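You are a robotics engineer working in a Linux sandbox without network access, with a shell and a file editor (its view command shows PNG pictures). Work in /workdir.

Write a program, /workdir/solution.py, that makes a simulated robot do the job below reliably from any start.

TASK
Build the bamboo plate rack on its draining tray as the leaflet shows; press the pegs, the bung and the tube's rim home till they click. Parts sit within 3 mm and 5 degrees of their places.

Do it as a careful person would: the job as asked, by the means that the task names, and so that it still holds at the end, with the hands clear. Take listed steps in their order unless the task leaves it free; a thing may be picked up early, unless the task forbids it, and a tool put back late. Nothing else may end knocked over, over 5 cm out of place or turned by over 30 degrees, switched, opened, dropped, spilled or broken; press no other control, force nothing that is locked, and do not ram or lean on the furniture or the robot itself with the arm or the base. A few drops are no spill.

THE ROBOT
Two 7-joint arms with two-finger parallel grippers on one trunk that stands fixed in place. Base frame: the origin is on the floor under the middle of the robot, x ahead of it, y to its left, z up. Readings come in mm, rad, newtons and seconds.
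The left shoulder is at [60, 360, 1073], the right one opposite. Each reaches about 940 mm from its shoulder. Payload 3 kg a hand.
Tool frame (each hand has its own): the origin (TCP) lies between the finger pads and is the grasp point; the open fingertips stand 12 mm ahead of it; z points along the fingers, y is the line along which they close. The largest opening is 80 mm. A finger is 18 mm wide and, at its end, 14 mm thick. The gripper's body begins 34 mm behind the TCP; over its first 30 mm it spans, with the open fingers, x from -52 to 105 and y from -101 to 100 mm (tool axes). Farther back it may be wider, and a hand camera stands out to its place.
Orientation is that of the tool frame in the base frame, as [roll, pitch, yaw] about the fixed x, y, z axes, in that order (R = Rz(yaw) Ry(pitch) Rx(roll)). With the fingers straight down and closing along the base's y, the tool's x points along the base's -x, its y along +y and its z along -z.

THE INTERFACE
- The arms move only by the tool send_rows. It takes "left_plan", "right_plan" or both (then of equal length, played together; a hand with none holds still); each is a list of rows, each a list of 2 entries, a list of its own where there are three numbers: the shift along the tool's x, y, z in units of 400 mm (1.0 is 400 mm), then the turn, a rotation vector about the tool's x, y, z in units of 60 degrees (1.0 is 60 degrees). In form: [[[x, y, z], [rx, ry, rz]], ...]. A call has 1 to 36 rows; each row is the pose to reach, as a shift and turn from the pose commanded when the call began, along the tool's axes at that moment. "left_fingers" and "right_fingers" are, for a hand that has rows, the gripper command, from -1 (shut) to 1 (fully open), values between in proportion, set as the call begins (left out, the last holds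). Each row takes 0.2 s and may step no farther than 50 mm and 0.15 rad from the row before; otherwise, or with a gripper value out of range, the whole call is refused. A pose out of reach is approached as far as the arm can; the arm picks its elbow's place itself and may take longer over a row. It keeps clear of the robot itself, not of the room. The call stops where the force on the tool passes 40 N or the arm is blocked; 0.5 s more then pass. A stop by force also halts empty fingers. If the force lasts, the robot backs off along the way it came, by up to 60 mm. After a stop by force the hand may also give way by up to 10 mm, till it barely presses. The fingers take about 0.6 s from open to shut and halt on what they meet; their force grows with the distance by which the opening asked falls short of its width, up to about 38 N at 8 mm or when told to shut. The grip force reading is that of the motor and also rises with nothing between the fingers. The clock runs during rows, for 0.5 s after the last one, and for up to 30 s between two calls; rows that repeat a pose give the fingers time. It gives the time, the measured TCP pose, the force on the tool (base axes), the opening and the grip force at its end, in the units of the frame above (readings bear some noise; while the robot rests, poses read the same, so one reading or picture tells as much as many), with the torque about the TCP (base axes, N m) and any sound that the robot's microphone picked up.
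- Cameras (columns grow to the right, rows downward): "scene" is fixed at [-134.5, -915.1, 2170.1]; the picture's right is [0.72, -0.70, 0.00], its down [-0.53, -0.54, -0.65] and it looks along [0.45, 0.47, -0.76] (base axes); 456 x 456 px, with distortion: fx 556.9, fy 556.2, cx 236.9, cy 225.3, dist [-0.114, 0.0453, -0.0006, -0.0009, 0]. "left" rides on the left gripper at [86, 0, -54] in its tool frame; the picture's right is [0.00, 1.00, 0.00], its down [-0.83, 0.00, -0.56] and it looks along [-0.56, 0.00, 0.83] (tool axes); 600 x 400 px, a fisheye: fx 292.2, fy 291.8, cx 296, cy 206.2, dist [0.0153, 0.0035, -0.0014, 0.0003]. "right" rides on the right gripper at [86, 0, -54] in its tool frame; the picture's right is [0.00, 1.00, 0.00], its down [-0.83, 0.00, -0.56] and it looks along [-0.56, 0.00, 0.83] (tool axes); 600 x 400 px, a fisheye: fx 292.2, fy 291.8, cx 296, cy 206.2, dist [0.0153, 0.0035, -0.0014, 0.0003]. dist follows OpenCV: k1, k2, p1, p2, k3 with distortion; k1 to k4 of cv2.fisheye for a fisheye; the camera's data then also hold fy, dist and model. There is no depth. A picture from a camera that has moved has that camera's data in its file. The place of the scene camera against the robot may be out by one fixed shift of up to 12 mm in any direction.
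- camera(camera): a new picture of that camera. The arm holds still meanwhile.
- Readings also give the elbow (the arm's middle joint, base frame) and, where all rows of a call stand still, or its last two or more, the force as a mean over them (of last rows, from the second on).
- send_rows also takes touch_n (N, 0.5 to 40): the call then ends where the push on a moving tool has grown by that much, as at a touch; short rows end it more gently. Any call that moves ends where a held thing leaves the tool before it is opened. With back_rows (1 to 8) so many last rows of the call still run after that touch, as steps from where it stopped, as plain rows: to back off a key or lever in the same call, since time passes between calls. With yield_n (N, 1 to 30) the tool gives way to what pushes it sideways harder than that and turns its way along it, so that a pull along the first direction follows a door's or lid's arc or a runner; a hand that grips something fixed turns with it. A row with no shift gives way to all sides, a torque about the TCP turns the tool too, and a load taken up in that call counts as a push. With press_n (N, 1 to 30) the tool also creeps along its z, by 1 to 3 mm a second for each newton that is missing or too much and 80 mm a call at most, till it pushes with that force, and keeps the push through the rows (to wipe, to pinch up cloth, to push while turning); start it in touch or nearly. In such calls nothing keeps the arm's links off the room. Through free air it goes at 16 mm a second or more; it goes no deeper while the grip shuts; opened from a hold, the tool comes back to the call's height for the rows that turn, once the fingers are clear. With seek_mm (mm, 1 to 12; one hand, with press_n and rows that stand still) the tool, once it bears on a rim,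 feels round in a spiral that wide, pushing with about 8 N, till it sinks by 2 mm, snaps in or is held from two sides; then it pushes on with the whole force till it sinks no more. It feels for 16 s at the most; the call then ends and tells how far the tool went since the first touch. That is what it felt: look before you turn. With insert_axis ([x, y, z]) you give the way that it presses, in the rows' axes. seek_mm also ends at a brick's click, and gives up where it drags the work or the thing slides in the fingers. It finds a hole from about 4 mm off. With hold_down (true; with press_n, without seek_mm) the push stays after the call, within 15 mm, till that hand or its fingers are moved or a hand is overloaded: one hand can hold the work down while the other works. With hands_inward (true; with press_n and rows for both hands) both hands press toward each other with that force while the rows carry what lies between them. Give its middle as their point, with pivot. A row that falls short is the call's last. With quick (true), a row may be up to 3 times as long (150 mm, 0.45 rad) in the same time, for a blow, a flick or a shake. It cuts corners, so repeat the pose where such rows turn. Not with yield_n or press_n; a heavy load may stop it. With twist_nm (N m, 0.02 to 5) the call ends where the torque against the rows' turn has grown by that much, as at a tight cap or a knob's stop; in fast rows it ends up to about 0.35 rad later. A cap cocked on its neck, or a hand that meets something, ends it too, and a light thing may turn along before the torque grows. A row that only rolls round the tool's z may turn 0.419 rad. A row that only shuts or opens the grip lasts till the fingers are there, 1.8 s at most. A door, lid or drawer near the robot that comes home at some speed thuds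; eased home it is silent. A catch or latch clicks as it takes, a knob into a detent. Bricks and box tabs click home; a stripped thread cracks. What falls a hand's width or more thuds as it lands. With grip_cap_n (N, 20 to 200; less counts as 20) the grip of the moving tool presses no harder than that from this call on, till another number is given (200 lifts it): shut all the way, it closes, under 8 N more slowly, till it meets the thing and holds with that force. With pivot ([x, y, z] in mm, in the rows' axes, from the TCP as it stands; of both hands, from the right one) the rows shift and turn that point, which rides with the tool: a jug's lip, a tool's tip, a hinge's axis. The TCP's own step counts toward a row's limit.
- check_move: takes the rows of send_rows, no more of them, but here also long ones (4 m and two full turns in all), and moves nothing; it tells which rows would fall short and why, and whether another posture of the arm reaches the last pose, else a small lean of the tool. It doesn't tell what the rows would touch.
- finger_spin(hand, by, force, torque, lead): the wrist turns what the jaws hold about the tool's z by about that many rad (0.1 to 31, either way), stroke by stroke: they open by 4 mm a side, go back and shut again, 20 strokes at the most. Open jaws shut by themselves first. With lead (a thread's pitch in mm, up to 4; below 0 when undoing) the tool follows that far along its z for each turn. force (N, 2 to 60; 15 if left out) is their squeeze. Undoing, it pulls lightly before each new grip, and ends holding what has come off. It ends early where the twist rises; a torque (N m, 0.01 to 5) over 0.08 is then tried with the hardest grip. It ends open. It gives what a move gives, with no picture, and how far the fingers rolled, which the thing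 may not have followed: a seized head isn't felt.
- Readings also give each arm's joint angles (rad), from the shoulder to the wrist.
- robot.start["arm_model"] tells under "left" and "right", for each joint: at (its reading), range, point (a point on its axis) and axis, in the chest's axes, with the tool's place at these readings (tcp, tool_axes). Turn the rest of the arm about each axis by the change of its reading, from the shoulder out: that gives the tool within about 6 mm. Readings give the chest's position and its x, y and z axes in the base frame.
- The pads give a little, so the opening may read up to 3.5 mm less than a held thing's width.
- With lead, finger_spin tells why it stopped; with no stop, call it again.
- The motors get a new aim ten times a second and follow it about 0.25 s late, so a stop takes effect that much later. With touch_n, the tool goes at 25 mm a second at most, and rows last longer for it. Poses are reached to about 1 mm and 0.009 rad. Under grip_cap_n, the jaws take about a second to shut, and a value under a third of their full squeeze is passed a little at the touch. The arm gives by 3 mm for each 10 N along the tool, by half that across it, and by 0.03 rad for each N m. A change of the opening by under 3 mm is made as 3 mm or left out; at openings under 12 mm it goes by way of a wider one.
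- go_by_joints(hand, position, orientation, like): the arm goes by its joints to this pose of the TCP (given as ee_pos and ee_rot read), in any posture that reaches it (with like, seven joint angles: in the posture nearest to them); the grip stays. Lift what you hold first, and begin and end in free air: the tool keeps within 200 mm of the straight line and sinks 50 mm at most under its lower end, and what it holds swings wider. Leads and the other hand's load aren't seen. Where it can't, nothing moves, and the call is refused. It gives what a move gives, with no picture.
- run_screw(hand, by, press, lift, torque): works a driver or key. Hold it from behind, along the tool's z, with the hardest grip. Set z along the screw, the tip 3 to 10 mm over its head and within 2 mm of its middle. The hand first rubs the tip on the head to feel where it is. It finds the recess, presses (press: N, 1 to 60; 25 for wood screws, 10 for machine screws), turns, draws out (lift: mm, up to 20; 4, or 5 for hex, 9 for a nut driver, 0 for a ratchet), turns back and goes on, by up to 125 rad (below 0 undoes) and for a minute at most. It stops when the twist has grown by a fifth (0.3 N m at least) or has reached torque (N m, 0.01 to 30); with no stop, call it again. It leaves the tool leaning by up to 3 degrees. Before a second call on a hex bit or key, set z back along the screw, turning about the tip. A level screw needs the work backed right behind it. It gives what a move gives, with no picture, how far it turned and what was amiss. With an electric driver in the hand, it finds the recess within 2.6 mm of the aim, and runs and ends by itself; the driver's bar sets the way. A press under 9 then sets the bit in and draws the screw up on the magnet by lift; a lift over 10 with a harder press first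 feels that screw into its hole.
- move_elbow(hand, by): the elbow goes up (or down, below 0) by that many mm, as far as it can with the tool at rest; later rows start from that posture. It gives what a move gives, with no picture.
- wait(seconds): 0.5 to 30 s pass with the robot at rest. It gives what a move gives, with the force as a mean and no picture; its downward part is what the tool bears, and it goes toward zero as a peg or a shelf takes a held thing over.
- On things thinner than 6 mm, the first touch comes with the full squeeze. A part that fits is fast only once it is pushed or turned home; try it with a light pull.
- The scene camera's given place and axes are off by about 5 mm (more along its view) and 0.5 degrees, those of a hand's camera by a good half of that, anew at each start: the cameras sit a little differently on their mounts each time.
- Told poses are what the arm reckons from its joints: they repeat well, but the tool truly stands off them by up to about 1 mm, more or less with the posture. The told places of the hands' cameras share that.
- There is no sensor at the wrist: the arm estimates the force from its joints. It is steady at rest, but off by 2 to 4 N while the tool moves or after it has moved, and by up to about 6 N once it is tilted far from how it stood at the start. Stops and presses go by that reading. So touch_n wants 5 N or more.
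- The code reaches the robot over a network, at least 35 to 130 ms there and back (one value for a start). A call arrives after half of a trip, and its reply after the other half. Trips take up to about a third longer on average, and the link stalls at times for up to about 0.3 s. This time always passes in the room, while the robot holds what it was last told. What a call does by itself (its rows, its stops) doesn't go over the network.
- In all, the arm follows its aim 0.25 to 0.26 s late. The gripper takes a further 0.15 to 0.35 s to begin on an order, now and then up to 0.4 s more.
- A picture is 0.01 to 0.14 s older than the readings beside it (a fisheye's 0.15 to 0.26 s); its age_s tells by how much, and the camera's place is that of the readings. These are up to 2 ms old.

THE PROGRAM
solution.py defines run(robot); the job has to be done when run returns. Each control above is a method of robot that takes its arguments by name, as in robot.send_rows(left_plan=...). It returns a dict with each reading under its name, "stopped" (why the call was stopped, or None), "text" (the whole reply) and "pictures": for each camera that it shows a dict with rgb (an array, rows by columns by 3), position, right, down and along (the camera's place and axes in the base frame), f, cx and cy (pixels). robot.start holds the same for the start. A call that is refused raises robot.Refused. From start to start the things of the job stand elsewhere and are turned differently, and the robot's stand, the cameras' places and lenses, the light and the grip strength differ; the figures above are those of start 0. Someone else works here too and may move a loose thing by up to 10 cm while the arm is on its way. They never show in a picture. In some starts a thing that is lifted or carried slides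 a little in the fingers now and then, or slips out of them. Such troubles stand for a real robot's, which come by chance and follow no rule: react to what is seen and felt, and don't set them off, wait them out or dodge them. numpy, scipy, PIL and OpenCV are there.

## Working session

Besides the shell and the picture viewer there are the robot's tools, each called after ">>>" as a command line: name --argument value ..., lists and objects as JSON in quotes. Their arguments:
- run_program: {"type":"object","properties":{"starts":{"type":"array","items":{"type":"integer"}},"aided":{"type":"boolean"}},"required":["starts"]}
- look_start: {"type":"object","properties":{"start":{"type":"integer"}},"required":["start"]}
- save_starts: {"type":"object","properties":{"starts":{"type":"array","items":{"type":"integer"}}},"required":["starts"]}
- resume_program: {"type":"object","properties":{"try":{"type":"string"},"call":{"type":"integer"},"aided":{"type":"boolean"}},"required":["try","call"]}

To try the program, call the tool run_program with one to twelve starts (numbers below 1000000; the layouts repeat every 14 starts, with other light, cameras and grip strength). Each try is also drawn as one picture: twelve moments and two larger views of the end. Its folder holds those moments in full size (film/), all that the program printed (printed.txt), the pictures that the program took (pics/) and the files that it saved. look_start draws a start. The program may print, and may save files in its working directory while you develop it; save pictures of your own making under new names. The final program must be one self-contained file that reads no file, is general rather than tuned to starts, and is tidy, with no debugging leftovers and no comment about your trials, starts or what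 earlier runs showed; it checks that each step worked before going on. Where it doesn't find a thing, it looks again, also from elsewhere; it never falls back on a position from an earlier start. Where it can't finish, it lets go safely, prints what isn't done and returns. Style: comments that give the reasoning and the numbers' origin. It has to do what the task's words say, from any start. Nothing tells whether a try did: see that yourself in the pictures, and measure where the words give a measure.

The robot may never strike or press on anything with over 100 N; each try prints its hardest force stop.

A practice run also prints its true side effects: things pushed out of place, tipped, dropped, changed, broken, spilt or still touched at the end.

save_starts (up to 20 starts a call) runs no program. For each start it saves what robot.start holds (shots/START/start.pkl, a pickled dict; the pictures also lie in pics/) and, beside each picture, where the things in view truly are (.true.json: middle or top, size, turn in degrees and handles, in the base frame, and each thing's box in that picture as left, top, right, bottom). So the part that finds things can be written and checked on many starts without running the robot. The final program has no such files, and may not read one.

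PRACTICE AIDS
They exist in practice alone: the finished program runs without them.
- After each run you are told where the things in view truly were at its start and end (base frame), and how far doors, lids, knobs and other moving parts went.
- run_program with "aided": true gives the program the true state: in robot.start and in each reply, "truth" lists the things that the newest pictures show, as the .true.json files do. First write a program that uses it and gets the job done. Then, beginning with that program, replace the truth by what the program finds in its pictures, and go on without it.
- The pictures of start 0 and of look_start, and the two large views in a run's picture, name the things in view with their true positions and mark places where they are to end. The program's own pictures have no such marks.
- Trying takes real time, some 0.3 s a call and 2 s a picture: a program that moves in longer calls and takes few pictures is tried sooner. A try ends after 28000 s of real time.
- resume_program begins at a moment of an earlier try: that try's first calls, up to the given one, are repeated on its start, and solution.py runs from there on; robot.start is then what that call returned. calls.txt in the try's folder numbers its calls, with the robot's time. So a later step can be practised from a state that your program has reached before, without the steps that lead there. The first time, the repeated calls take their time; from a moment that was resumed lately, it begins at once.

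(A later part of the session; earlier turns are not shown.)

```bash
cd /workdir && cat src/c_trace.py src/d_arm.py
```

```text
# ----------------------------------------------------------------------------
# Tracing a part that has fallen, however it lies. What the known things don't explain in
# several pictures outlines it in space; the edge fit then tells which way up it is.
# ----------------------------------------------------------------------------

COLOURS = {"bung": "orange", "rim": "white", "sieve": "grey"}  # all else is wood
MAY_LOOK = {"wood": (WOOD, BROWN, HOLE, ORANGE), "orange": (ORANGE,), "white": (WHITE, STEEL), "grey": (WHITE, STEEL)}
RANDOM = np.random.default_rng(0)


def evidence(picture, colour, scene, table):
    """At half size: up to 1 where a part of this colour shows, -1 where none can be; and the known things' distance."""
    masks = colour_masks(picture)
    rows, columns = np.indices(picture.rgb.shape[:2])[:, ::2, ::2]
    rays = picture.rays(np.stack([columns, rows], axis=-1).astype(float))
    distance, look = (values.reshape(rows.shape) for values in cast(picture.eye, rays.reshape(-1, 3), solids_of(scene)))
    ground = picture.eye + rays * ((TABLE_Z - picture.eye[2]) / np.minimum(rays[..., 2:], -1e-3))
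    look[(look == TABLE) & (inside(table, ground) < 8)] = UNKNOWN
    explained = ndimage.binary_dilation(np.isin(MATERIAL[look], MAY_LOOK[colour] + (UNKNOWN,)), iterations=2)
    # On its own colour, a part shows only by shading where the known surface should be even.
    depth = np.minimum(distance, 2000.0)
    even = ((ndimage.maximum_filter(look, 5) == ndimage.minimum_filter(look, 5)) & (look != UNKNOWN)
            & (ndimage.maximum_filter(np.abs(ndimage.laplace(depth)), 3) < 2))
    shading = ramp(ndimage.morphological_gradient(picture.looks[::2, ::2, 0], 3), 0.06, 0.2) * even
    share = masks[colour][::2, ::2]
    score = np.where(explained, np.maximum(share, shading) * (1 + shading), 2 * share) - 1
    return score.astype(np.float32), depth.astype(np.float32)


class Trace:
    """The evidence for a part in each cell of the space over an area, up to 150 mm high."""

    def __init__(self, pictures, kind, scene, table, area):
        self.kind, self.shape = kind, SHAPES[kind]
        limits = np.array([*area, (TABLE_Z, TABLE_Z + 150)])
        self.corner, self.cell = limits[:, 0], np.cbrt(np.prod(np.diff(limits)) / 1e6)  # a million cells
        axes = [np.arange(low + self.cell / 2, high, self.cell, dtype=np.float32) for low, high in limits]
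        self.points = np.stack(np.meshgrid(*axes, indexing="ij"), axis=-1)
        total, count = np.zeros((2, *self.points.shape[:3]), np.float32)
        for picture in pictures:
            score, depth = evidence(picture, COLOURS.get(kind, "wood"), scene, table)
            for index, points in enumerate(self.points):
                pixels = picture.project(points)
                shown = (picture.shows(pixels) & (sample(picture.masks["seen"], pixels) > 0.99)
                         & (np.linalg.norm(points - picture.eye, axis=-1) < sample(depth, pixels / 2) + 3))
                total[index] += shown * sample(score, pixels / 2)
                count[index] += shown
        self.grid = total / np.maximum(count, 3)
        body = RANDOM.uniform(self.shape.low, self.shape.high, (4000, 3))
        depth = distance_to(Thing(kind, np.eye(4)), body)
        self.body = body[(-3 < depth) & (depth < -0.5)][:200] - self.shape.middle

    def scores(self, middles, turns):
        points = self.body @ turns.as_matrix().transpose(0, 2, 1) + middles[:, None]
        cells = np.floor((points - self.corner) / self.cell).astype(int) + 1
        cells = np.clip(cells, 0, np.add(self.grid.shape, 1))
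        return np.pad(self.grid, 1, constant_values=-1)[tuple(cells.transpose(2, 0, 1))].mean(axis=1)

    def take_best(self, count=3000):
        """The best score and pose, by breeding from the best of many; that place is then struck out."""
        blurred = ndimage.uniform_filter(np.maximum(self.grid, 0) ** 3, max(2, int(8 / self.cell))).ravel().clip(1e-9)
        middles = self.points.reshape(-1, 3)[RANDOM.choice(blurred.size, count, p=blurred / blurred.sum(dtype=float))]
        # Most things come to rest standing or lying, a few leaning.
        pitches = RANDOM.choice([0, 90], count) + RANDOM.choice([0, 30], count, p=[0.7, 0.3]) * RANDOM.normal(size=count)
        turns = Rotation.from_euler("ZY", np.c_[RANDOM.uniform(0, 360, count), pitches], degrees=True)
        scores = self.scores(middles, turns)
        for spread in np.geomspace(0.3 * self.shape.radius + 2, 1.0, 12):
            best = np.argsort(-scores)[:count // 15]
            parents = np.resize(best, count)
            sizes = spread * RANDOM.random((count, 1)) * (np.arange(count) >= len(best))[:, None]
            middles = middles[parents] + sizes * RANDOM.normal(size=(count, 3))
            turns = Rotation.from_rotvec(sizes / self.shape.radius * RANDOM.normal(size=(count, 3))) * turns[parents]
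            scores = self.scores(middles, turns)
        best = scores.argmax()
        pose = from_twist(np.r_[middles[best], turns[best].as_rotvec()]) @ pose_of(-self.shape.middle)
        near = np.linalg.norm(self.points - middles[best], axis=-1) < self.shape.radius + 5
        self.grid[near] = np.minimum(self.grid[near], np.where(distance_to(Thing(self.kind, pose), self.points[near]) < 5, 0, 1))
        return scores[best], pose


def alike_poses(kind, pose):
    """The poses that fill much the same space: a bar's rolls, either end up, and the turns of the rim's bar."""
    shape = SHAPES[kind]
    axis = pose[:3, :3] @ AXES[kind]
    axis *= np.copysign(1, axis[2])
    heading, slope = np.degrees(np.arctan2(axis[1], axis[0])), np.degrees(np.arcsin(min(axis[2], 1)))
    if kind in BARS:
        turns = [pose_of(pitch=-slope, roll=roll) for roll in range(0, 360, 30)]
    else:
        turns = [pose_of(pitch=90 - slope + flip) @ pose_of(yaw=yaw)
                 for flip in ((0,) if kind in ("tube", "sieve") else (0, 180))
                 for yaw in (range(0, 180, 30) if kind == "rim" else (0,))]
    return [pose_of(apply(pose, shape.middle), heading) @ turn @ pose_of(-shape.middle) for turn in turns]


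def squared(thing):
    """The thing's pose, turned the least way to stand or lie level."""
    up = thing.pose[2, :3]
    sides = np.vstack([np.eye(3), -np.eye(3)] if thing.kind in BARS else [UP, -UP, unit(up * [1, 1, 0])])
    side = thing.pose[:3, :3] @ sides[(sides @ up).argmax()]
    turn = Rotation.align_vectors([UP], [side])[0].as_rotvec()
    return turned(thing.pose, from_twist(np.r_[0, 0, 0, turn]), thing.middle)


def locate(pictures, part, scene, table, centre):
    """Move a part to where the pictures show it within 180 mm of centre; tells whether they do."""
    def free():
        return [Unknown(part, 4.0, 8.0, pose_of(part.middle))] + [swaying(picture) for picture in pictures]

    def level():
        return [lying_flat(part, 4.0, 8.0)] + [swaying(picture) for picture in pictures]

    others, before = [thing for thing in scene if part not in thing.lineage()], part.pose
    trace = Trace(pictures, part.kind, others, table, centre[:2, None] + np.array(both(180.0)))
    for _ in range(3):
        score, pose = trace.take_best()
        note("   trace", part.kind, score, apply(pose, part.shape.middle), pose[:3, :3] @ AXES[part.kind])
        if score < 0.05:
            break
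        guesses = [Guess(alike, free, (9, 5, 3), 0) for alike in alike_poses(part.kind, pose)]
        best_fit(pictures, part, scene, guesses, plain_only=False)
        # Where it fits as well lying level on the table or the tray's floor, that gives its height better.
        guesses = [Guess(rested(part.kind, squared(part), TABLE_Z + floor), level, (4, 3), 0) for floor in (0, TRAY_FLOOR)]
        if best_fit(pictures, part, scene, guesses + [Guess(part.pose, free, (3,), 0.06)], plain_only=False) > 0.45:
            return True
    part.pose = before
    return False


# ----------------------------------------------------------------------------
# The arms: reach, the room that a hand takes up, and moves.
# ----------------------------------------------------------------------------

FINGERS_DOWN = pose_of(pitch=180.0)
# Link lengths from arm_model: upper arm, forearm, and the wrist's offsets across and along the tool.
UPPER_ARM, FOREARM, WRIST_ACROSS, WRIST_ALONG = 326.6, 392.7, 88.0, 207.0
WRIST_RADIUS = 62.0  # of the balls that cover the wrist and the forearm
FULL_OPENING = 80.0


class Trouble(Exception):
    """A step did not work."""


def tool_pose(position, yaw, tilt=0.0, roll=0.0):
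    """At yaw 0 the camera is on the robot's side of the fingers; tilt above 0 raises the camera."""
    return pose_of(position, yaw, tilt, roll) @ FINGERS_DOWN


def hand_points(gap):
    """Points on the surface of the hand (tool frame), measured in pictures by the other hand."""
    def block(xs, ys, zs, step):
        axes = [np.linspace(*ends, int(abs(ends[1] - ends[0]) / step) + 2) for ends in (xs, ys, zs)]
        return np.stack(np.meshgrid(*axes), axis=-1).reshape(-1, 3)

    parts = [block(both(19), both(92), (-34, -34.1), 12), block(both(26), both(102), (-48, -48.1), 14),
             block((-52, -28), both(16), (-43, -88), 16), block((80, 112), both(14), (-66, -78), 12),
             block((88, 100), both(14), (-47, -47.1), 10)]
    for sign in (-1, 1):
        inner = gap / 2
        parts.append(block(both(9), (sign * inner, sign * (inner + 14)), (-6, 4), 8))
        parts.append(block(both(9), (sign * inner, sign * (inner + 14)), (12, 12.1), 3))
        parts.append(block(both(9.5), (sign * (inner + 10), sign * (inner + 20)), (-18, -18.1), 8))
        parts.append(block(both(10), (sign * (inner + 8), sign * (inner + 26)), (-29, -29.1), 8))
    return np.unique(np.round(np.vstack(parts) * 2) / 2, axis=0)


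class Arm:
    def __init__(self, link, side):
        self.link, self.side = link, side
        self.sign = 1 if side == "left" else -1
        model, start = link.robot.start["arm_model"][side], link.robot.start
        self.shoulder = np.array(start["chest position"]) + np.array(model["point"][0]) @ np.array(start["chest axes"])
        self.mount, self.last_picture = Mount(), None
        self.aim = self.tool  # the commanded pose, which rows start from

    def reading(self, name):
        return self.link.reply[f"{self.side}_{name}"]

    @property
    def tool(self):
        roll, pitch, yaw = np.degrees(self.reading("ee_rot"))
        return pose_of(self.reading("ee_pos"), yaw, pitch, roll)

    pose = tool  # a held thing rides on the tool

    @property
    def gap(self):
        return self.reading("finger_gap")

    def posture(self, tools):
        """Reach to spare (mm), wrist bend and roll to spare (degrees), and balls that cover the wrist.

        The arm is taken to lie in the plane of the shoulder and the tool's axis, where it reaches farthest.
        """
        axis, offset = tools[..., :3, 2], tools[..., :3, 3] - self.shoulder
        along = np.sum(offset * axis, axis=-1, keepdims=True)
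        outward = unit(offset - along * axis)
        across = np.sum(offset * outward, axis=-1, keepdims=True)
        span = np.hypot(along - WRIST_ALONG, across - WRIST_ACROSS)
        at_wrist = np.arccos(np.clip((span ** 2 + FOREARM ** 2 - UPPER_ARM ** 2) / (2 * span * FOREARM), -1, 1))
        # The forearm's axis passes 12 degrees off the line from the elbow to the wrist.
        bend = np.arctan2(across - WRIST_ACROSS, along - WRIST_ALONG) - at_wrist - np.radians(12)
        roll = np.degrees(np.arctan2(np.sum(outward * tools[..., :3, 1], axis=-1),
                                     -np.sum(outward * tools[..., :3, 0], axis=-1)))
        # The last joint turns from -119 to 209 degrees (mirrored on the left); the one before bends to -33.
        roll_spare = 164 - np.abs(wrapped(self.sign * roll - 45))
        tip, forearm = tools[..., :3, 3], np.cos(bend) * axis + np.sin(bend) * outward
        wrist, hinge = tip - WRIST_ALONG * axis - WRIST_ACROSS * outward, np.cross(axis, outward)
        balls = np.stack([tip - 140 * axis, tip - WRIST_ALONG * axis, wrist - 50 * hinge, wrist + 50 * hinge,
                          wrist - 90 * forearm, wrist - 180 * forearm], axis=-2)
        return (UPPER_ARM + FOREARM - span)[..., 0], np.degrees(bend[..., 0]) + 33, roll_spare, balls

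    def angles(self, tool):
        """Yaw, tilt and roll, the yaw counted the way that the wrist can turn."""
        angles = Rotation.from_matrix((tool @ FINGERS_DOWN)[:3, :3]).as_euler("ZYX", degrees=True)
        offset = tool[:3, 3] - self.shoulder
        middle = np.degrees(np.arctan2(offset[1], offset[0])) - self.sign * 45
        angles[0] = middle + wrapped(angles[0] - middle)
        return angles

    def within_reach(self, tool, spare=12.0):
        """The pose, drawn toward the shoulder or pushed from it as far as reach and the wrist's bend demand."""
        inward = unit((self.shoulder - tool[:3, 3]) * [1, 1, 0])
        for _ in range(100):
            reach, bend, _, _ = self.posture(tool)
            if reach >= spare and bend >= 6:
                break
            tool = shifted(tool, 2 * inward if reach < spare else -2 * inward)
        return tool

    def line(self, start, end, step=40.0):
        """Poses on a straight way, close enough for rows."""
        first, last = (np.r_[tool[:3, 3], self.angles(tool)] for tool in (start, end))
        count = max(1, int(np.ceil(max(np.linalg.norm((last - first)[:3]) / step,
                                       np.linalg.norm((last - first)[3:]) / 7.5))))
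        return [tool_pose(values[:3], *values[3:]) for values in np.linspace(first, last, count + 1)[1:]]

    def through(self, poses, step):
        return [tool for pair in zip(poses, poses[1:]) for tool in self.line(*pair, step)]

    def rows(self, way):
        """Poses as rows: shifts in units of 400 mm and turns in units of 60 degrees, in the tool's axes."""
        twists = [to_twist(inverse(self.aim) @ tool) for tool in way]
        return [[list(twist[:3] / 400), list(twist[3:] / (np.pi / 3))] for twist in twists]

    def follow(self, way, opening=None, settle=0, **options):
        """Send the poses, 20 a call so that no call turns by half a turn; returns why it stopped, if it did."""
        way = list(way) + [way[-1]] * settle
        if opening is not None:
            options[f"{self.side}_fingers"] = float(np.clip(2 * opening / FULL_OPENING - 1, -1, 1))
        for first in range(0, len(way), 20):
            part = way[first:first + 20]
            step = to_twist(inverse(self.aim) @ part[0])
            if np.linalg.norm(step[:3]) > 49 or np.linalg.norm(step[3:]) > 0.148:
                return "the arm fell short of its way"
            stopped = self.link.call("send_rows", **{f"{self.side}_plan": self.rows(part)}, **options)["stopped"]
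            # The commanded pose is never told. Readings scatter about it by 0.3 mm, so they only nudge
            # its estimate, unless a stop or a press has put it somewhere else.
            miss = to_twist(inverse(part[-1]) @ self.tool)
            near = not stopped and np.linalg.norm(miss[:3]) < 1.5 and np.linalg.norm(miss[3:]) < 0.012
            self.aim = part[-1] @ from_twist(0.3 * miss) if near else self.tool
            if stopped:
                return stopped
        return None

    def set_fingers(self, opening):
        return self.follow([self.aim], opening, settle=4)

    @property
    def twisted(self):
        """Whether the elbow has drifted so far out of the arm's plane that joints may meet their ends."""
        return abs(self.reading("joint angles")[2]) > 0.8

    def untwist(self):
        """Back to the posture in that plane, for a tool that points down at yaw 0 in free air."""
        offset = self.tool[:3, 3] - self.shoulder
        heading = float(-self.sign * np.arctan2(offset[1], offset[0]))
        self.link.call("go_by_joints", hand=self.side, position=list(self.reading("ee_pos")),
                       orientation=list(self.reading("ee_rot")), like=[heading, 0.3, 0, 1.9, 0, 1.0, heading])
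        self.aim = self.tool

    def picture(self):
        data = self.link.call("camera", camera=self.side)["pictures"][self.side]
        self.last_picture = Picture(data, self.tool, self.gap, self.mount)
        return self.last_picture


class Link:
    """The robot, with its latest readings."""

    def __init__(self, robot):
        self.robot, self.reply = robot, dict(robot.start)
        self.clicks = 0

    def call(self, name, **arguments):
        try:
            reply = getattr(self.robot, name)(**arguments)
        except self.robot.Refused as refusal:
            raise Trouble(f"{name} was refused ({refusal})") from refusal
        self.reply.update(reply)
        self.clicks += sum(line.startswith("heard") and ("snap" in line or "click" in line)
                           for line in reply["text"].splitlines())
        return reply
```

```bash
cd /workdir && cat src/e_plan.py
```

```text
# ----------------------------------------------------------------------------
# Planning: which hand takes a part, and how, so that it can also put it down.
# ----------------------------------------------------------------------------

# width: across the jaws; play: how much wider they open on the way in and out; tip: of the fingers above the part's
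# underside; period: the turn after which it fits its seat again; entry: how far it sinks into the seat before release.
Grip = namedtuple("Grip", "width play tip period entry")
GRIPS = {
    "foot": Grip(20.0, 18.0, 8.0, 180, BRACKET_TOP - TRAY_FLOOR),
    "rail": Grip(22.0, 20.0, 6.0, 180, FOOT_HEIGHT - FOOT_NOTCH_FLOOR + RAIL_NOTCH),
    "peg": Grip(13.0, 8.0, 50.0, 15, TENON),
    "bung": Grip(21.0, 17.0, 9.5, 15, BUNG_STEM),
    "sieve": Grip(54.0, 14.0, 4.0, 15, 3.0),
    "tube": Grip(54.0, 18.0, 80.0, 15, SOCKET_TOP - TRAY_FLOOR - SIEVE_HEIGHT),
    "rim": Grip(59.6, 14.4, 2.0, 180, RIM_SKIRT),
}
# The fingers don't fit into the socket beside the sieve, so it sinks the rest of the way by itself.
SIEVE_FALL = SOCKET_TOP - TRAY_FLOOR - GRIPS["sieve"].entry
TILTS = (0.0, 20.0, 27.0, 34.0, 40.0, 45.0)
MOST_TILT = 53.0  # beyond it the hand's body meets the table
LOOK_HEIGHT = 45.0  # of the tool above a grasp, for the picture before it
DETOUR = 2.0  # the cost of putting a part down on the way and taking it anew

# hold: the tool in the part's frame; pick and put: how the part leans in the jaws, from how it lay and from its goal.
Plan = namedtuple("Plan", "cost arm hold width pick goal put")
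NO_PLAN = Plan(np.inf, *[None] * 6)


def cheapest(plans):
    return min([NO_PLAN, *plans], key=lambda plan: plan.cost)


def shortfall(value, least, wish):
    """0 at the wish and above, 1 at the least that will do, endless below it."""
    return np.where(value < least, np.inf, np.maximum((wish - value) / (wish - least), 0) ** 2)


def rate_hand(tools, opening, scene):
    """How tight the room is for the hand at each of these poses."""
    points = hand_points(opening)
    world, is_tip = apply_all(tools, points), points[:, 2] > -10
    tips, body = world[:, is_tip], world[:, ~is_tip]
    # The fingertips work close to what carries the part, whose place is known best.
    fixed = [thing for thing in scene if thing.lineage()[-1].kind == "tray" and thing.kind != "peg"]
    near = np.minimum(clearance(tips, 0, fixed, 1.0), tips[..., 2].min(axis=1) - TABLE_Z)
    room = np.min([clearance(tips, 0, [thing for thing in scene if thing not in fixed], 12.0),
                   clearance(body, 2, scene, 12.0), body[..., 2].min(axis=1) - TABLE_Z], axis=0)
    return np.where((near < 0.5) | (-tools[:, 2, 2] < np.cos(np.radians(MOST_TILT))), np.inf, shortfall(room, 2.5, 12))


def rate(arm, tools, opening, scene):
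    """How awkward each tool pose is for the arm, among these things."""
    shape, tools = tools.shape[:-2], tools.reshape(-1, 4, 4)
    cost = np.zeros(len(tools))
    for poses in (raised(tools, LOOK_HEIGHT), tools):
        reach, bend, roll, balls = arm.posture(poses)
        cost = np.maximum(cost, shortfall(reach, 4, 30) + shortfall(bend, 5, 15) + shortfall(roll, 22, 45))
    able = np.isfinite(cost)
    cost[able] += (rate_hand(tools[able], opening, scene)
                   + shortfall(clearance(balls[able], WRIST_RADIUS, scene, 12.0), 2.5, 12))
    return cost.reshape(shape)


def rate_own_room(kind, holds, wish):
    """How near the hand's body comes to the part that it holds."""
    points = hand_points(GRIPS[kind].width)
    return shortfall(clearance(apply_all(holds, points[points[:, 2] < -30]), 0, [Thing(kind, np.eye(4))]), 3, wish)


def resting_places(kind, posture, yaws, scene, table):
    """Free places on the table for a part in this posture, and how cramped or near the edge each is."""
    spots = itertools.product(range(540, 861, 40), range(-560, 561, 40), yaws)
    places = np.array([pose_of((x, y, 0), yaw) for x, y, yaw in spots]) @ posture
    points = SHAPES[kind].points
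    points = apply_all(places, points[::len(points) // 40])
    costs = shortfall(clearance(points, 0, scene, 130.0), 22, 130) + shortfall(inside(table, points).min(axis=1), 20, 130)
    return places[np.isfinite(costs)], costs[np.isfinite(costs)]


# -- upright parts ------------------------------------------------------------


def tip_depth(tilt):
    """How far the fingers' lowest corner (12 mm ahead, 9 mm aside) lies under the TCP."""
    return 12 * np.cos(np.radians(tilt)) + 9 * np.abs(np.sin(np.radians(tilt)))


@functools.cache
def holds_of(kind):
    """Tool poses in the part's frame (by yaw, then all the rest), and how much less good each is."""
    offsets = np.arange(-90, 91, 15) if kind == "rail" else (-62, -15, 0, 15, 62) if kind == "foot" else [0]
    choices = list(itertools.product(TILTS, offsets))
    holds = np.array([tool_pose((offset, 0, GRIPS[kind].tip + tip_depth(tilt)), 0, tilt) for tilt, offset in choices])
    costs = np.array([0.3 * (tilt / 45) ** 2 + 0.5 * (offset / 90) ** 2 for tilt, offset in choices])
    turns = np.array([pose_of(yaw=yaw) for yaw in range(0, 360, 180 if kind in BARS else 15)])
    return turns[:, None] @ holds, costs + rate_own_room(kind, holds, 6)


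def rolls_of(kind):
    """A bar at the end of the reach may be taken or set down leaning; 12 degrees gain 40 mm and still fit."""
    angles = (0, -6, 6, -12, 12) if kind in BARS else (0,)
    rolls = [pose_of((0, 0, 3 + 10 * abs(np.sin(np.radians(angle)))), roll=angle) @ pose_of((0, 0, -3))
             for angle in angles]
    return np.array(rolls), np.abs(angles) / 10


def rate_holds(arm, kind, pose, holds, scene):
    """The cost of each hold on a part at this pose, and the best roll for it."""
    rolls, costs = rolls_of(kind)
    rated = rate(arm, pose @ rolls[:, None, None] @ holds, GRIPS[kind].width + GRIPS[kind].play, scene)
    rated += costs[:, None, None]
    return rated.min(axis=0), rolls[rated.argmin(axis=0)]


def rate_picks(arms, kind, pose, scene, whim=0.0):
    """For each arm and hold, the cost of taking a part from this pose, and the roll to take it with."""
    holds, costs = holds_of(kind)
    rated = {arm: rate_holds(arm, kind, pose, holds, scene) for arm in arms}
    return {arm: (picks + costs + whim * RANDOM.random(picks.shape), rolls) for arm, (picks, rolls) in rated.items()}


def release_pose(goal):
    return raised(goal.pose, SIEVE_FALL * (goal.kind == "sieve" and goal.parent is not None))


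def rate_puts(arms, goal, scene):
    """The same for setting a part down."""
    return {arm: rate_holds(arm, goal.kind, release_pose(goal), holds_of(goal.kind)[0], scene) for arm in arms}


def combine(part, picks, goal, puts):
    """The best plan from these costs. The part may arrive turned by any multiple of its period."""
    holds, grip, plans = holds_of(part.kind)[0], GRIPS[part.kind], []
    for arm, turn in itertools.product(picks, range(0, 360, grip.period)):
        put_costs, put_rolls = (np.roll(values, -turn * len(holds) // 360, axis=0) for values in puts[arm])
        spin = pose_of(yaw=turn)
        total = picks[arm][0] + put_costs + abs(wrapped(yaw_of(goal.pose @ spin) - yaw_of(part.pose))) / 5000
        best = np.unravel_index(total.argmin(), total.shape)
        plans.append(Plan(total[best], arm, holds[best], grip.width, picks[arm][1][best],
                          Thing(part.kind, goal.pose @ spin, parent=goal.parent), inverse(spin) @ put_rolls[best] @ spin))
    return cheapest(plans)


def plan_move(arms, part, seat, scene, table, whim):
    """How to take an upright part, and where to: its seat, or a resting place if no one hold serves both ends."""
    kind = part.kind
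    picks, puts = rate_picks(arms, kind, part.pose, scene, whim), rate_puts(arms, seat, scene)
    best = combine(part, picks, seat, puts)
    least = DETOUR + sum(min(costs.min() for costs, _ in rated.values()) for rated in (picks, puts))
    if kind == "peg" or best.cost <= least:  # a peg does not stand safely by itself
        return best
    yaws = range(0, 180, 30) if kind in BARS else range(0, 180, 60) if kind == "rim" else (0,)
    places, _ = resting_places(kind, raised(np.eye(4), TABLE_Z), yaws, scene, table)
    # Both arms reach best in the middle of the table's near side.
    for pose in sorted(places, key=lambda pose: np.hypot(pose[0, 3] - 500, pose[1, 3]))[:60]:
        rest = Thing(kind, pose)
        first = combine(part, picks, rest, rate_puts(arms, rest, scene))
        if first.cost + DETOUR < best.cost:
            second = combine(rest, rate_picks(arms, kind, pose, scene), seat, puts)
            best = cheapest([best, first._replace(cost=first.cost + DETOUR + second.cost)])
    return best


# -- fallen parts -------------------------------------------------------------
# Near the table the hand can tilt by some 45 degrees either way about the line that the jaws close along,
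# but hardly at all about any other. So a part is righted by quarter turns about that line.

PAD = np.array(list(itertools.product(range(-7, 8, 2), [0], range(-10, 11, 2))), float)  # 2 mm inside its edges


def turns_to_go(kind, pose):
    """How many quarter turns a part is from upright; a bar on its side or back has to go by way of its end."""
    along, _, up = pose[2, :3]
    half_way = abs(along) > 0.7 if kind in BARS else up > -0.7
    return 0 if up > 0.7 else 1 if half_way else 2


def laid(kind, closing):
    """The part's pose with its middle at the origin, its axis along x, and this direction in it along y."""
    pose, axis = np.eye(4), AXES[kind]
    closing = unit(closing - axis * (closing @ axis))
    pose[:3, :3] = axis, closing, np.cross(axis, closing)
    return pose @ pose_of(-SHAPES[kind].middle)


def closings_of(part):
    """The directions in a part that the jaws could close along, as it lies."""
    up = part.pose[2, :3]
    if part.kind in BARS:
        return [direction for direction in np.vstack([np.eye(3)[1:], -np.eye(3)[1:]]) if abs(direction @ up) < 0.75]
    angles = np.arctan2(up[1], up[0]) + np.radians(np.arange(0, 360, 30))
    return [direction for direction in np.c_[np.cos(angles), np.sin(angles), 0 * angles] if abs(direction @ up) < 0.1]


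def pinches(kind, closing, width, pose):
    """The holds along this closing direction that clear the table at this pose, and how poorly each holds."""
    frame, half = laid(kind, closing), np.ptp(SHAPES[kind].points @ AXES[kind]) / 2
    step = max(3, half / 6)
    spots = itertools.product(np.arange(-6, 7) * step, [0], range(-15, 16, 3))
    spots = np.array([pose_of(spot) for spot in spots])
    holds = inverse(frame) @ spots[:, None] @ np.array([tool_pose((0, 0, 0), 0, tilt) for tilt in range(0, 360, 5)])
    holds = holds[-(pose @ holds)[..., 2, 2] > np.cos(np.radians(MOST_TILT))]
    part = Thing(kind, np.eye(4))
    touch = np.all([distance_to(part, apply_all(holds, PAD + (0, side * (width / 2 - 0.1), 0))) < 0.01
                    for side in (-1, 1)], axis=0)
    # A long patch in the middle of the pads holds best, and best of all near the part's middle.
    shares = touch / np.maximum(touch.sum(axis=1, keepdims=True), 1)
    centres = shares @ PAD
    length = np.sqrt(12 * np.maximum(shares @ np.sum(PAD ** 2, axis=1) - np.sum(centres ** 2, axis=1), 0))
    costs = (shortfall(length, 5, 18) + 0.5 * np.sum(centres ** 2, axis=1) / 10 ** 2
             + 0.5 * ((frame @ holds)[:, 0, 3] / 90) ** 2)
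    holds, costs = holds[np.isfinite(costs)], costs[np.isfinite(costs)]
    costs += 2 * rate_own_room(kind, holds, 18)  # the hand must not brush a bar that stands on its end
    able = np.isfinite(costs + rate_hand(pose @ holds, width + GRIPS[kind].play, []))
    return holds[able], costs[able]


def postures_of(kind, closing):
    """Each way to set a part down over the origin with this direction level: its pose, its lean, and the cost."""
    shape = SHAPES[kind]
    for quarter in range(4):
        pose = rested(kind, pose_of(pitch=90 * quarter) @ laid(kind, closing))
        # A small, low part rights itself from a lean; the bung, which tips soonest, from 24 degrees.
        squat = kind not in BARS + ("peg",) and np.ptp(apply(pose, shape.points)[:, 2]) < 25
        for lean in (0, -6, 6, -12, 12) if squat else (0,):
            leaning = rested(kind, turned(pose, pose_of(pitch=lean), (0, 0, TABLE_Z)))
            yield pose, inverse(pose) @ leaning, 2 * DETOUR * turns_to_go(kind, pose) + abs(lean) / 20


def turns_of(part):
    """Each way to close the jaws on a part: width, the lean they give it, holds, and the postures to leave it in.

    With each posture come its lean and the cost of each hold, as far as the table alone decides that.
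    """
    kind = part.kind
    for closing in closings_of(part):
        width = np.ptp(part.shape.points @ closing) if kind in BARS else GRIPS[kind].width
        direction = part.pose[:3, :3] @ closing
        # The jaws may close level on a bar that leans sideways; they turn it as they do.
        slope = np.arcsin(direction[2])
        for angle in (0, slope) if abs(slope) > 0.05 else (0,):
            pose = turned(part.pose, from_twist(np.r_[0, 0, 0, angle * unit(np.cross(UP, direction))]), part.middle)
            holds, costs = pinches(kind, closing, width, pose)
            if len(holds):
                yield width, inverse(part.pose) @ pose, holds, [
                    (posture, lean, costs + 2 * abs(angle) + cost
                     + rate_hand(posture @ lean @ holds, width + GRIPS[kind].play, []))
                    for posture, lean, cost in postures_of(kind, closing)]


def find_rest(arms, plan, part, scene, table, whim):
    """Complete a plan, whose goal is as yet a posture over the origin, with a roomy place near by."""
    kind, opening = part.kind, plan.width + GRIPS[part.kind].play
    places, costs = resting_places(kind, plan.goal.pose, range(0, 360, 30), scene, table)
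    costs += np.linalg.norm(places[:, :2, 3] - part.middle[:2], axis=1) / 600 + whim * RANDOM.random(len(costs))
    costs += rate(plan.arm, places @ plan.put @ plan.hold, opening, scene)
    if not np.isfinite(costs).any():
        return NO_PLAN
    best = np.argsort(costs)[:300]
    places, costs, to_go = places[best], costs[best], turns_to_go(kind, plan.goal.pose)
    if to_go:  # a hand has to be able to turn it further from there
        onward = [holds[rated.argmin()] for _, _, holds, endings in turns_of(plan.goal) for posture, _, rated in endings
                  if turns_to_go(kind, posture) < to_go and np.isfinite(rated).any()]
        costs += np.min([costs + np.inf] + [rate(arm, places @ hold, opening, scene) for arm in arms for hold in onward], axis=0)
    return plan._replace(cost=plan.cost + costs.min(), goal=Thing(kind, places[costs.argmin()]))


def plan_turn(arms, part, scene, table, whim):
    """Take a part however it lies, and set it down in the open, a quarter turn nearer to upright if that can be."""
    plans = {}
    for (width, pick, holds, endings), arm in itertools.product(turns_of(part), arms):
        picks = rate(arm, part.pose @ pick @ holds, width + GRIPS[part.kind].play, scene)
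        picks += whim * RANDOM.random(len(picks))
        for posture, lean, costs in endings:
            best = (picks + costs).argmin()
            plan = Plan(picks[best] + costs[best], arm, holds[best], width, pick, Thing(part.kind, posture), lean)
            key = arm, turns_to_go(part.kind, posture)
            plans[key] = cheapest([plans.get(key, NO_PLAN), plan])
    best = NO_PLAN
    for plan in sorted(plans.values(), key=lambda plan: plan.cost):
        if plan.cost < best.cost:
            best = cheapest([best, find_rest(arms, plan, part, scene, table, whim)])
    return best


def plan_aside(arms, part, scene, table, whim):
    """Where to set down a part that is already in the hand."""
    arm, hold = part.parent, inverse(part.local)
    closing = np.round(hold[:3, 1]) if part.kind in BARS else hold[:3, 1]
    plans = [Plan(cost, arm, hold, arm.gap, None, Thing(part.kind, posture), lean)
             for posture, lean, cost in postures_of(part.kind, closing)]
    return cheapest(find_rest(arms, plan, part, scene, table, whim) for plan in plans)


def plan_step(arms, part, seat, scene, table, whim):
    """The next move that brings a part nearer to its seat. With whim, chance varies the choice of hold."""
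    scene = [thing for thing in scene if thing is not part]
    plan = NO_PLAN if turns_to_go(part.kind, part.pose) else plan_move(arms, part, seat, scene, table, whim)
    return plan if plan.arm else plan_turn(arms, part, scene, table, whim)


# -- the tray -----------------------------------------------------------------

WALL_WIDTH, WALL_OPENING = 3.0, 16.0


def wall_holds():
    """Pinches of the tray's wall away from brackets, boss and socket, the fingertips 1.5 mm over its floor."""
    x, y = np.array(TRAY_HALF) - WALL_WIDTH / 2
    spots = [(along, sign * y, 0) for along in (-90, -40, 10) for sign in (-1, 1)] + [(-x, 0, 90), (x, -20, 90)]
    return np.array([tool_pose((x, y, TRAY_FLOOR + 1.5 + tip_depth(tilt)), yaw + turn, tilt)
                     for (x, y, yaw), turn, tilt in itertools.product(spots, (0, 180), (0, 20, 34))])


def reach_cost(arms, seat, shift=(0, 0, 0)):
    """How awkward a seat is by its distance alone."""
    moved = Thing(seat.kind, shifted(seat.pose, shift), parent=seat.parent)
    return min(costs.min() for costs, _ in rate_puts(arms, moved, []).values())


def plan_pull(arms, tray, seat, scene, table):
    """A short, free slide of the tray that brings the seat into reach: cost, arm, tool pose and shift."""
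    others = [thing for thing in scene if tray not in thing.lineage()]
    tools, pulls = tray.pose @ wall_holds(), [(np.inf, None, None, None)]
    for length, heading in itertools.product((20, 32, 44, 60, 80), range(120, 241, 15)):
        shift = apply(pose_of(yaw=heading), (length, 0, 0))
        on_way = [Thing("tray", shifted(tray.pose, share * shift)) for share in (0.5, 1)]
        if inside(table, on_way[-1].points).min() < 5 or any(overlaps(thing, others, depth=-4.0) for thing in on_way):
            continue
        cost = reach_cost(arms, seat, shift) + (length / 60) ** 2
        for arm in arms if cost < min(pull[0] for pull in pulls) else ():
            rated = rate(arm, tools, WALL_OPENING, [thing for thing in scene if thing is not tray])
            rated = np.maximum(rated, rate(arm, shifted(tools, shift), WALL_OPENING, others))
            pulls.append((cost + rated.min(), arm, wall_holds()[rated.argmin()], shift))
    return min(pulls, key=lambda pull: pull[0])
```

```bash
cd /workdir && sed -n 1,290p src/f_job.py
```

```text
# ----------------------------------------------------------------------------
# The job.
# ----------------------------------------------------------------------------

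COUNTS = {"tube": 1, "holder": 1, "rail": 2, "foot": 2, "bung": 1, "rim": 1, "sieve": 1}
PRESSED = ("bung", "peg", "rim")
HEADROOM = 18.0  # over all things on a way; a part may slide some 10 mm down in the fingers
ATTEMPTS = 14  # for one part; righting it alone may take four


def note(*words):
    pass


def miss_of(pose, goal):
    """Shift (mm) and turn (degrees) from a pose to its goal, in the goal's axes."""
    twist = to_twist(inverse(goal) @ pose)
    return twist[:3], np.degrees(twist[3:])


def strays_by(part, seat):
    """How far a part's edges lie from where they would in the seat, whichever way round it fits."""
    return np.abs(distance_to(seat, part.points) - distance_to(part, part.points)).max()


class Job:
    def __init__(self, robot):
        self.link = Link(robot)
        self.arms = [Arm(self.link, side) for side in ("left", "right")]
        self.scene, self.tray, self.table = [], None, None
        self.working = None  # the arm that is not parked
        self.load, self.load_gap = None, 0.0  # the part in its fingers, and their gap when they took it
        self.columns = {}  # of each peg in the holder
        self.clicked = set()

    def all_but(self, *things):
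        return [thing for thing in self.scene if not set(things) & set(thing.lineage())]

    # -- moving about ---------------------------------------------------------

    def room_on(self, arm, way):
        """The least room that the hand and its load have at each of these poses."""
        points, way, things = hand_points(arm.gap), np.array(way), self.all_but(self.load)
        if self.load:
            points = np.vstack([points, apply(self.load.local, self.load.shape.points[::4])])
        world = apply_all(way, points)
        return np.min([clearance(world, 0, things), clearance(arm.posture(way)[3], WRIST_RADIUS, things),
                       world[..., 2].min(axis=1) - TABLE_Z], axis=0)

    def cleared(self, arm, way):
        """The poses, kept within reach and raised where they would pass too near to anything."""
        for _ in range(30):
            way = [arm.within_reach(tool) for tool in way]
            lack = HEADROOM - self.room_on(arm, way)
            if lack.max() <= 0:
                break
            lifts = ndimage.maximum_filter1d(np.where(lack > 0, lack + 5, 0), 3)
            way = [raised(tool, lift) for tool, lift in zip(way, lifts)]
        return way

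    def carrying_way(self, arm, start, goal):
        """A load goes low, round tall things rather than over them, and well inside the table's edge."""
        low, ways = min(start[2, 3], goal[2, 3]), []
        aside = unit(np.cross(UP, (goal - start)[:3, 3]))
        for bulge in (0, -70, 70, -140, 140, -220, 220):
            way = [start] + arm.line(start, goal, step=20 / (1 + abs(bulge) / 250))
            way = [raised(shifted(tool, bulge * np.sin(angle) * aside), (low - tool[2, 3]) * (0 < angle < np.pi))
                   for tool, angle in zip(way, np.linspace(0, np.pi, len(way)))]
            way = np.array(self.cleared(arm, way))
            way[:, 2, 3] = ndimage.grey_closing(way[:, 2, 3], 7, mode="nearest")  # no short dips
            middles = (way @ self.load.local @ pose_of(self.load.shape.middle))[:, :3, 3]
            risks = 50 + way[:, 2, 3] - low + 5 * np.maximum(70 - inside(self.table, middles), 0)
            ways.append((np.linalg.norm(np.diff(middles[:, :2], axis=0), axis=1) @ risks[1:], list(way)))
            if risks.max() < 90 and not bulge:
                break
        return min(ways, key=lambda entry: entry[0])[1]

    def travel(self, arm, goal, opening=None):
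        """Up, across and down."""
        if self.working not in (None, arm):  # one hand works at a time
            self.park(self.working)
        self.working, start = arm, arm.aim
        if self.load:
            # The first stretch is slow and straight up, out of whatever the part stands in.
            lifted = raised(start, np.clip(HEADROOM - self.room_on(arm, [start])[0], 0, HEADROOM))
            way = arm.line(start, lifted, 6) + arm.through([lifted] + self.carrying_way(arm, lifted, goal) + [goal], 24)
        else:
            way = [start] + arm.line(start, goal)
            if np.linalg.norm((goal - start)[:2, 3]) > 60:  # over everything, wherever it may have been moved to
                way = [raised(tool, max(TABLE_Z + 150 - tool[2, 3], 0)) for tool in way]
            way = self.cleared(arm, way)
            way = arm.line(start, way[0], 25) + arm.through(way, 45) + arm.line(way[-1], goal, 25)
        self.go(arm, way, opening=opening, settle=2)

    def feel(self, arm, way, **options):
        """A move that may end early, at a touch; tells why it did."""
        stopped = arm.follow(way, **options)
        if self.load and arm.gap < self.load_gap - 5:
            part, self.load = self.load, None
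            part.attach(None)
            part.pose = rested(part.kind, part.pose)
            note("SLIPPED", part.kind, part.middle)
            raise Trouble(f"the {part.kind} slipped out of the fingers")
        return stopped

    def go(self, arm, way, **options):
        """A move that has to arrive."""
        stopped = self.feel(arm, way, **options)
        shift, turn = miss_of(arm.tool, way[-1])
        if stopped or np.linalg.norm(shift) > 6 or np.linalg.norm(turn) > 3:
            raise Trouble(stopped or "the arm fell short of its way")

    def rise(self, arm, by, step=23):
        self.feel(arm, arm.line(arm.aim, raised(arm.aim, by), step), settle=2)

    def park(self, arm):
        """High over the table's end: clear of the other arm, and far enough out not to fold over the shoulder."""
        self.travel(arm, tool_pose((660, arm.sign * 500, 990), 0))
        if arm.twisted:
            arm.untwist()
        self.working = None

    # -- looking --------------------------------------------------------------

    def overview(self, shift, close_up):
        """Pictures of the whole table from above and, with close_up, of its middle from three sides."""
        views = [(720, 470, 1010, -180, 34), (720, 260, 1010, -180, 34), (690, 50, 1010, -180, 34)]
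        views += [(720, 40, 880, yaw, 0) for yaw in (-180, -90, 0)] * close_up
        pictures = []
        for arm, (x, y, z, yaw, tilt) in itertools.product(self.arms, views):
            view = tool_pose((x + shift[0], arm.sign * (y + shift[1]), z), arm.sign * yaw, tilt)
            self.travel(arm, self.cleared(arm, [view])[0], FULL_OPENING)
            pictures.append(arm.picture())
        return pictures

    def survey(self):
        """Find everything and calibrate the cameras; if something is missing, look again from elsewhere."""
        for arm in self.arms:
            self.park(arm)
        for shift in ((0, 0), (-70, 70), (30, -50)):
            missing = self.take_stock(self.overview(shift, close_up=True))
            if not missing:
                return
            self.scene = []
        raise Trouble(f"the {missing} is nowhere to be seen")

    def take_stock(self, pictures):
        """Build the scene from the pictures; returns the kind of the first thing that they don't show."""
        self.tray = Thing("tray", np.eye(4))
        self.scene = [self.tray]
        if not search(pictures, self.tray, self.scene, candidates=2):
            return "tray"
        self.calibrate(pictures, (10, 6, 4, 3))
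        self.table = find_table(pictures)
        self.scene += filter(None, [find_leaflet(pictures)])
        for kind, count in COUNTS.items():
            for _ in range(count):
                thing = Thing(kind, np.eye(4))
                self.scene.append(thing)
                for index, at in enumerate(HOLDER_HOLES if kind == "holder" else []):
                    self.scene.append(Thing("peg", pose_of((*at, PEG_IN_HOLDER)), parent=thing))
                    self.columns[self.scene[-1]] = index // 2
                if not search(pictures, thing, self.scene, self.table):
                    return kind
        self.calibrate(pictures, (4, 3, 2.5))
        note("surveyed", "all", pictures[-1])
        return None

    def calibrate(self, pictures, reaches):
        things = [lying_flat(thing) for thing in self.scene if thing.parent is None and thing.kind != "leaflet"]
        mounts = [Unknown(arm.mount, (3, 3, 5), 0.4, np.eye(4)) for arm in self.arms]
        fit(pictures, things + mounts + [swaying(picture) for picture in pictures], self.scene, reaches)

    def refit(self, pictures, thing):
        """Fit a thing at rest, with all that sits in it, to near pictures; tells whether it is there.

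        It is first taken to be where it was: a wide search can lock on to shading in a poorly seen direction.
        """
        before = thing.pose
        guesses = [Guess(before, lambda: [lying_flat(thing, 1.5, 0.7)], (9, 5, 3), 0),
                   Guess(before, lambda: [lying_flat(thing, 10, 10)], (24, 12, 6, 3), 0.1)]
        there = best_fit(pictures, thing, self.scene, guesses, enough=0.8, within=2.0) >= 0.5
        if not there:
            thing.pose = before
        note("refit", thing.kind, there, miss_of(thing.pose, before), pictures[-1])
        return there

    def still_there(self, arm, thing):
        """A near look before a grasp."""
        expected = thing.middle
        if not self.refit([arm.picture()], thing.lineage()[-1]) or np.linalg.norm(thing.middle - expected) > 6:
            raise Trouble(f"the {thing.kind} is not where it was")

    def look_round(self, centre):
        """Four pictures of a place, with the camera looking straight down from 260 mm and from four sides."""
        arm = self.working if abs(centre[1]) < 150 else self.arms[int(centre[1] < 0)]
        pictures = []
        for dx, dy in ((10, 0), (-70, 120), (-160, 0), (-70, -120)):
            view = tool_pose((centre[0] + dx, centre[1] + dy, TABLE_Z + 170), 180, 34)
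            self.travel(arm, self.cleared(arm, [view])[0], FULL_OPENING)
            pictures.append(arm.picture())
            note("round", "view", pictures[-1])
        return pictures

    def find_in(self, pictures, thing, centre):
        if thing.kind not in GRIPS:
            return search(pictures, thing, self.scene, self.table)
        place = Thing(thing.kind, thing.pose, parent=thing.parent)
        if not locate(pictures, thing, self.scene, self.table, centre):
            return False
        if thing.parent and strays_by(thing, place) < 2.5:
            thing.pose = place.pose
        else:
            thing.attach(None)
        return True

    def find_again(self, thing):
        """Find a thing anew, and whatever near it may have been knocked; failing that, search the whole table."""
        centre = thing.middle
        for last_try in (False, True):
            pictures = self.look_round(centre)
            near = [other for other in self.all_but(thing) if other.parent is None and other.kind != "leaflet"
                    and distance_to(other, centre) < 80]
            lost = [other for other in near if not self.refit(pictures, other)] + [thing]
            # The largest first, or a foot might be taken for a part of a rail. Till then the rest explain nothing.
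            lost.sort(key=lambda other: -other.shape.radius)
            scene, found = self.scene, set()
            for index, other in enumerate(lost):
                self.scene = [entry for entry in scene if not set(lost[index + 1:]) & set(entry.lineage())]
                if self.find_in(pictures, other, centre):
                    found.add(other)
            self.scene = scene
            note("found", thing.kind, [(other.kind, other in found) for other in lost], thing.middle, thing.pose[2, :3], pictures[-1])
            if thing in found:
                return
            if last_try:
                raise Trouble(f"the {thing.kind} is nowhere to be seen")
            pictures = self.overview((0, 0), close_up=False)
            if thing.kind in GRIPS:
                _, pose = Trace(pictures, thing.kind, self.all_but(thing), self.table, AREA).take_best()
                centre = apply(pose, thing.shape.middle)
            elif search(pictures, thing, self.scene, self.table):
                centre = thing.middle

    def refit_load(self, picture, hold):
        """Fit the held part, which may have slid down in the fingers or, if it is a bar, swung about the pads."""
        part, tool = self.load, picture.tool
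        gripped = tool @ inverse(hold)
        swings = (0, -6, 6, -12, 12) if part.kind in BARS else (0,)
        guesses = [Guess(raised(tool @ pose_of(pitch=swing) @ inverse(hold), -slide),
                         lambda: [Unknown(part, 2.0, (0.7, 2.0 if swings[1:] else 0.7, 0.7), tool), swaying(picture)],
                         (8, 4, 3), 0.04 * bool(slide or swing)) for slide in (0, 5, 10, 15) for swing in swings]
        share = best_fit([picture], part, self.scene, guesses, enough=0.8 if swings[1:] else np.inf)
        note("held", part.kind, share, miss_of(part.pose, gripped), picture)
        if share < 0.3:
            part.pose = gripped

    def sight(self, picture, seat):
        """Fit the held part and its seat in one picture, so that the camera's errors cancel."""
        part = self.load
        before = part.pose, seat.pose
        loose = (2.0, 2.0, 2.0) if part.kind in BARS else (2.0, 2.0, 0.3)
        unknowns = [swaying(picture), Unknown(part, loose, 1.0, pose_of(part.pose[:3, 3]))]
        unknowns += [lying_flat(thing, 1.0, 0.5) for thing in seat.lineage()[1:]]
        fit([picture], unknowns, self.scene, (8, 4, 3, 2.5))
        note("sight", part.kind, miss_of(part.pose, before[0]), miss_of(seat.pose, before[1]),
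             agreement([picture], part, self.scene), agreement([picture], self.tray, self.scene), picture)

    def check_seated(self, arm, part):
        """A picture has to show a part in the place where it was let go."""
        picture, place = arm.picture(), part.local.copy()
        self.refit([picture], self.tray)
        unknowns = [swaying(picture), lying_flat(self.tray, 3, 2), lying_flat(part, 1.5, 1, 1.5, 1.5)]
        fit([picture], unknowns, self.scene, (6, 3, 2.5))
        share, seen = agreement([picture], part, self.scene)[0], inverse(place) @ part.local
        off = np.linalg.norm(apply(seen, part.shape.points) - part.shape.points, axis=1).max()
        note("placed", part.kind, off, miss_of(part.local, place), share, picture)
        part.local = place
        if share < 0.35 or off > 4:
            raise Trouble(f"the {part.kind} does not sit right")
        part.local = place @ pose_of((*seen[:2, 3], 0), yaw_of(seen))

    # -- handling -------------------------------------------------------------

    def grasp(self, arm, tool, width):
        self.go(arm, arm.line(arm.aim, raised(tool, 32), step=10))
        self.feel(arm, arm.line(arm.aim, tool, step=4), touch_n=10)
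        if np.linalg.norm((arm.tool - tool)[:3, 3]) > 3:
```

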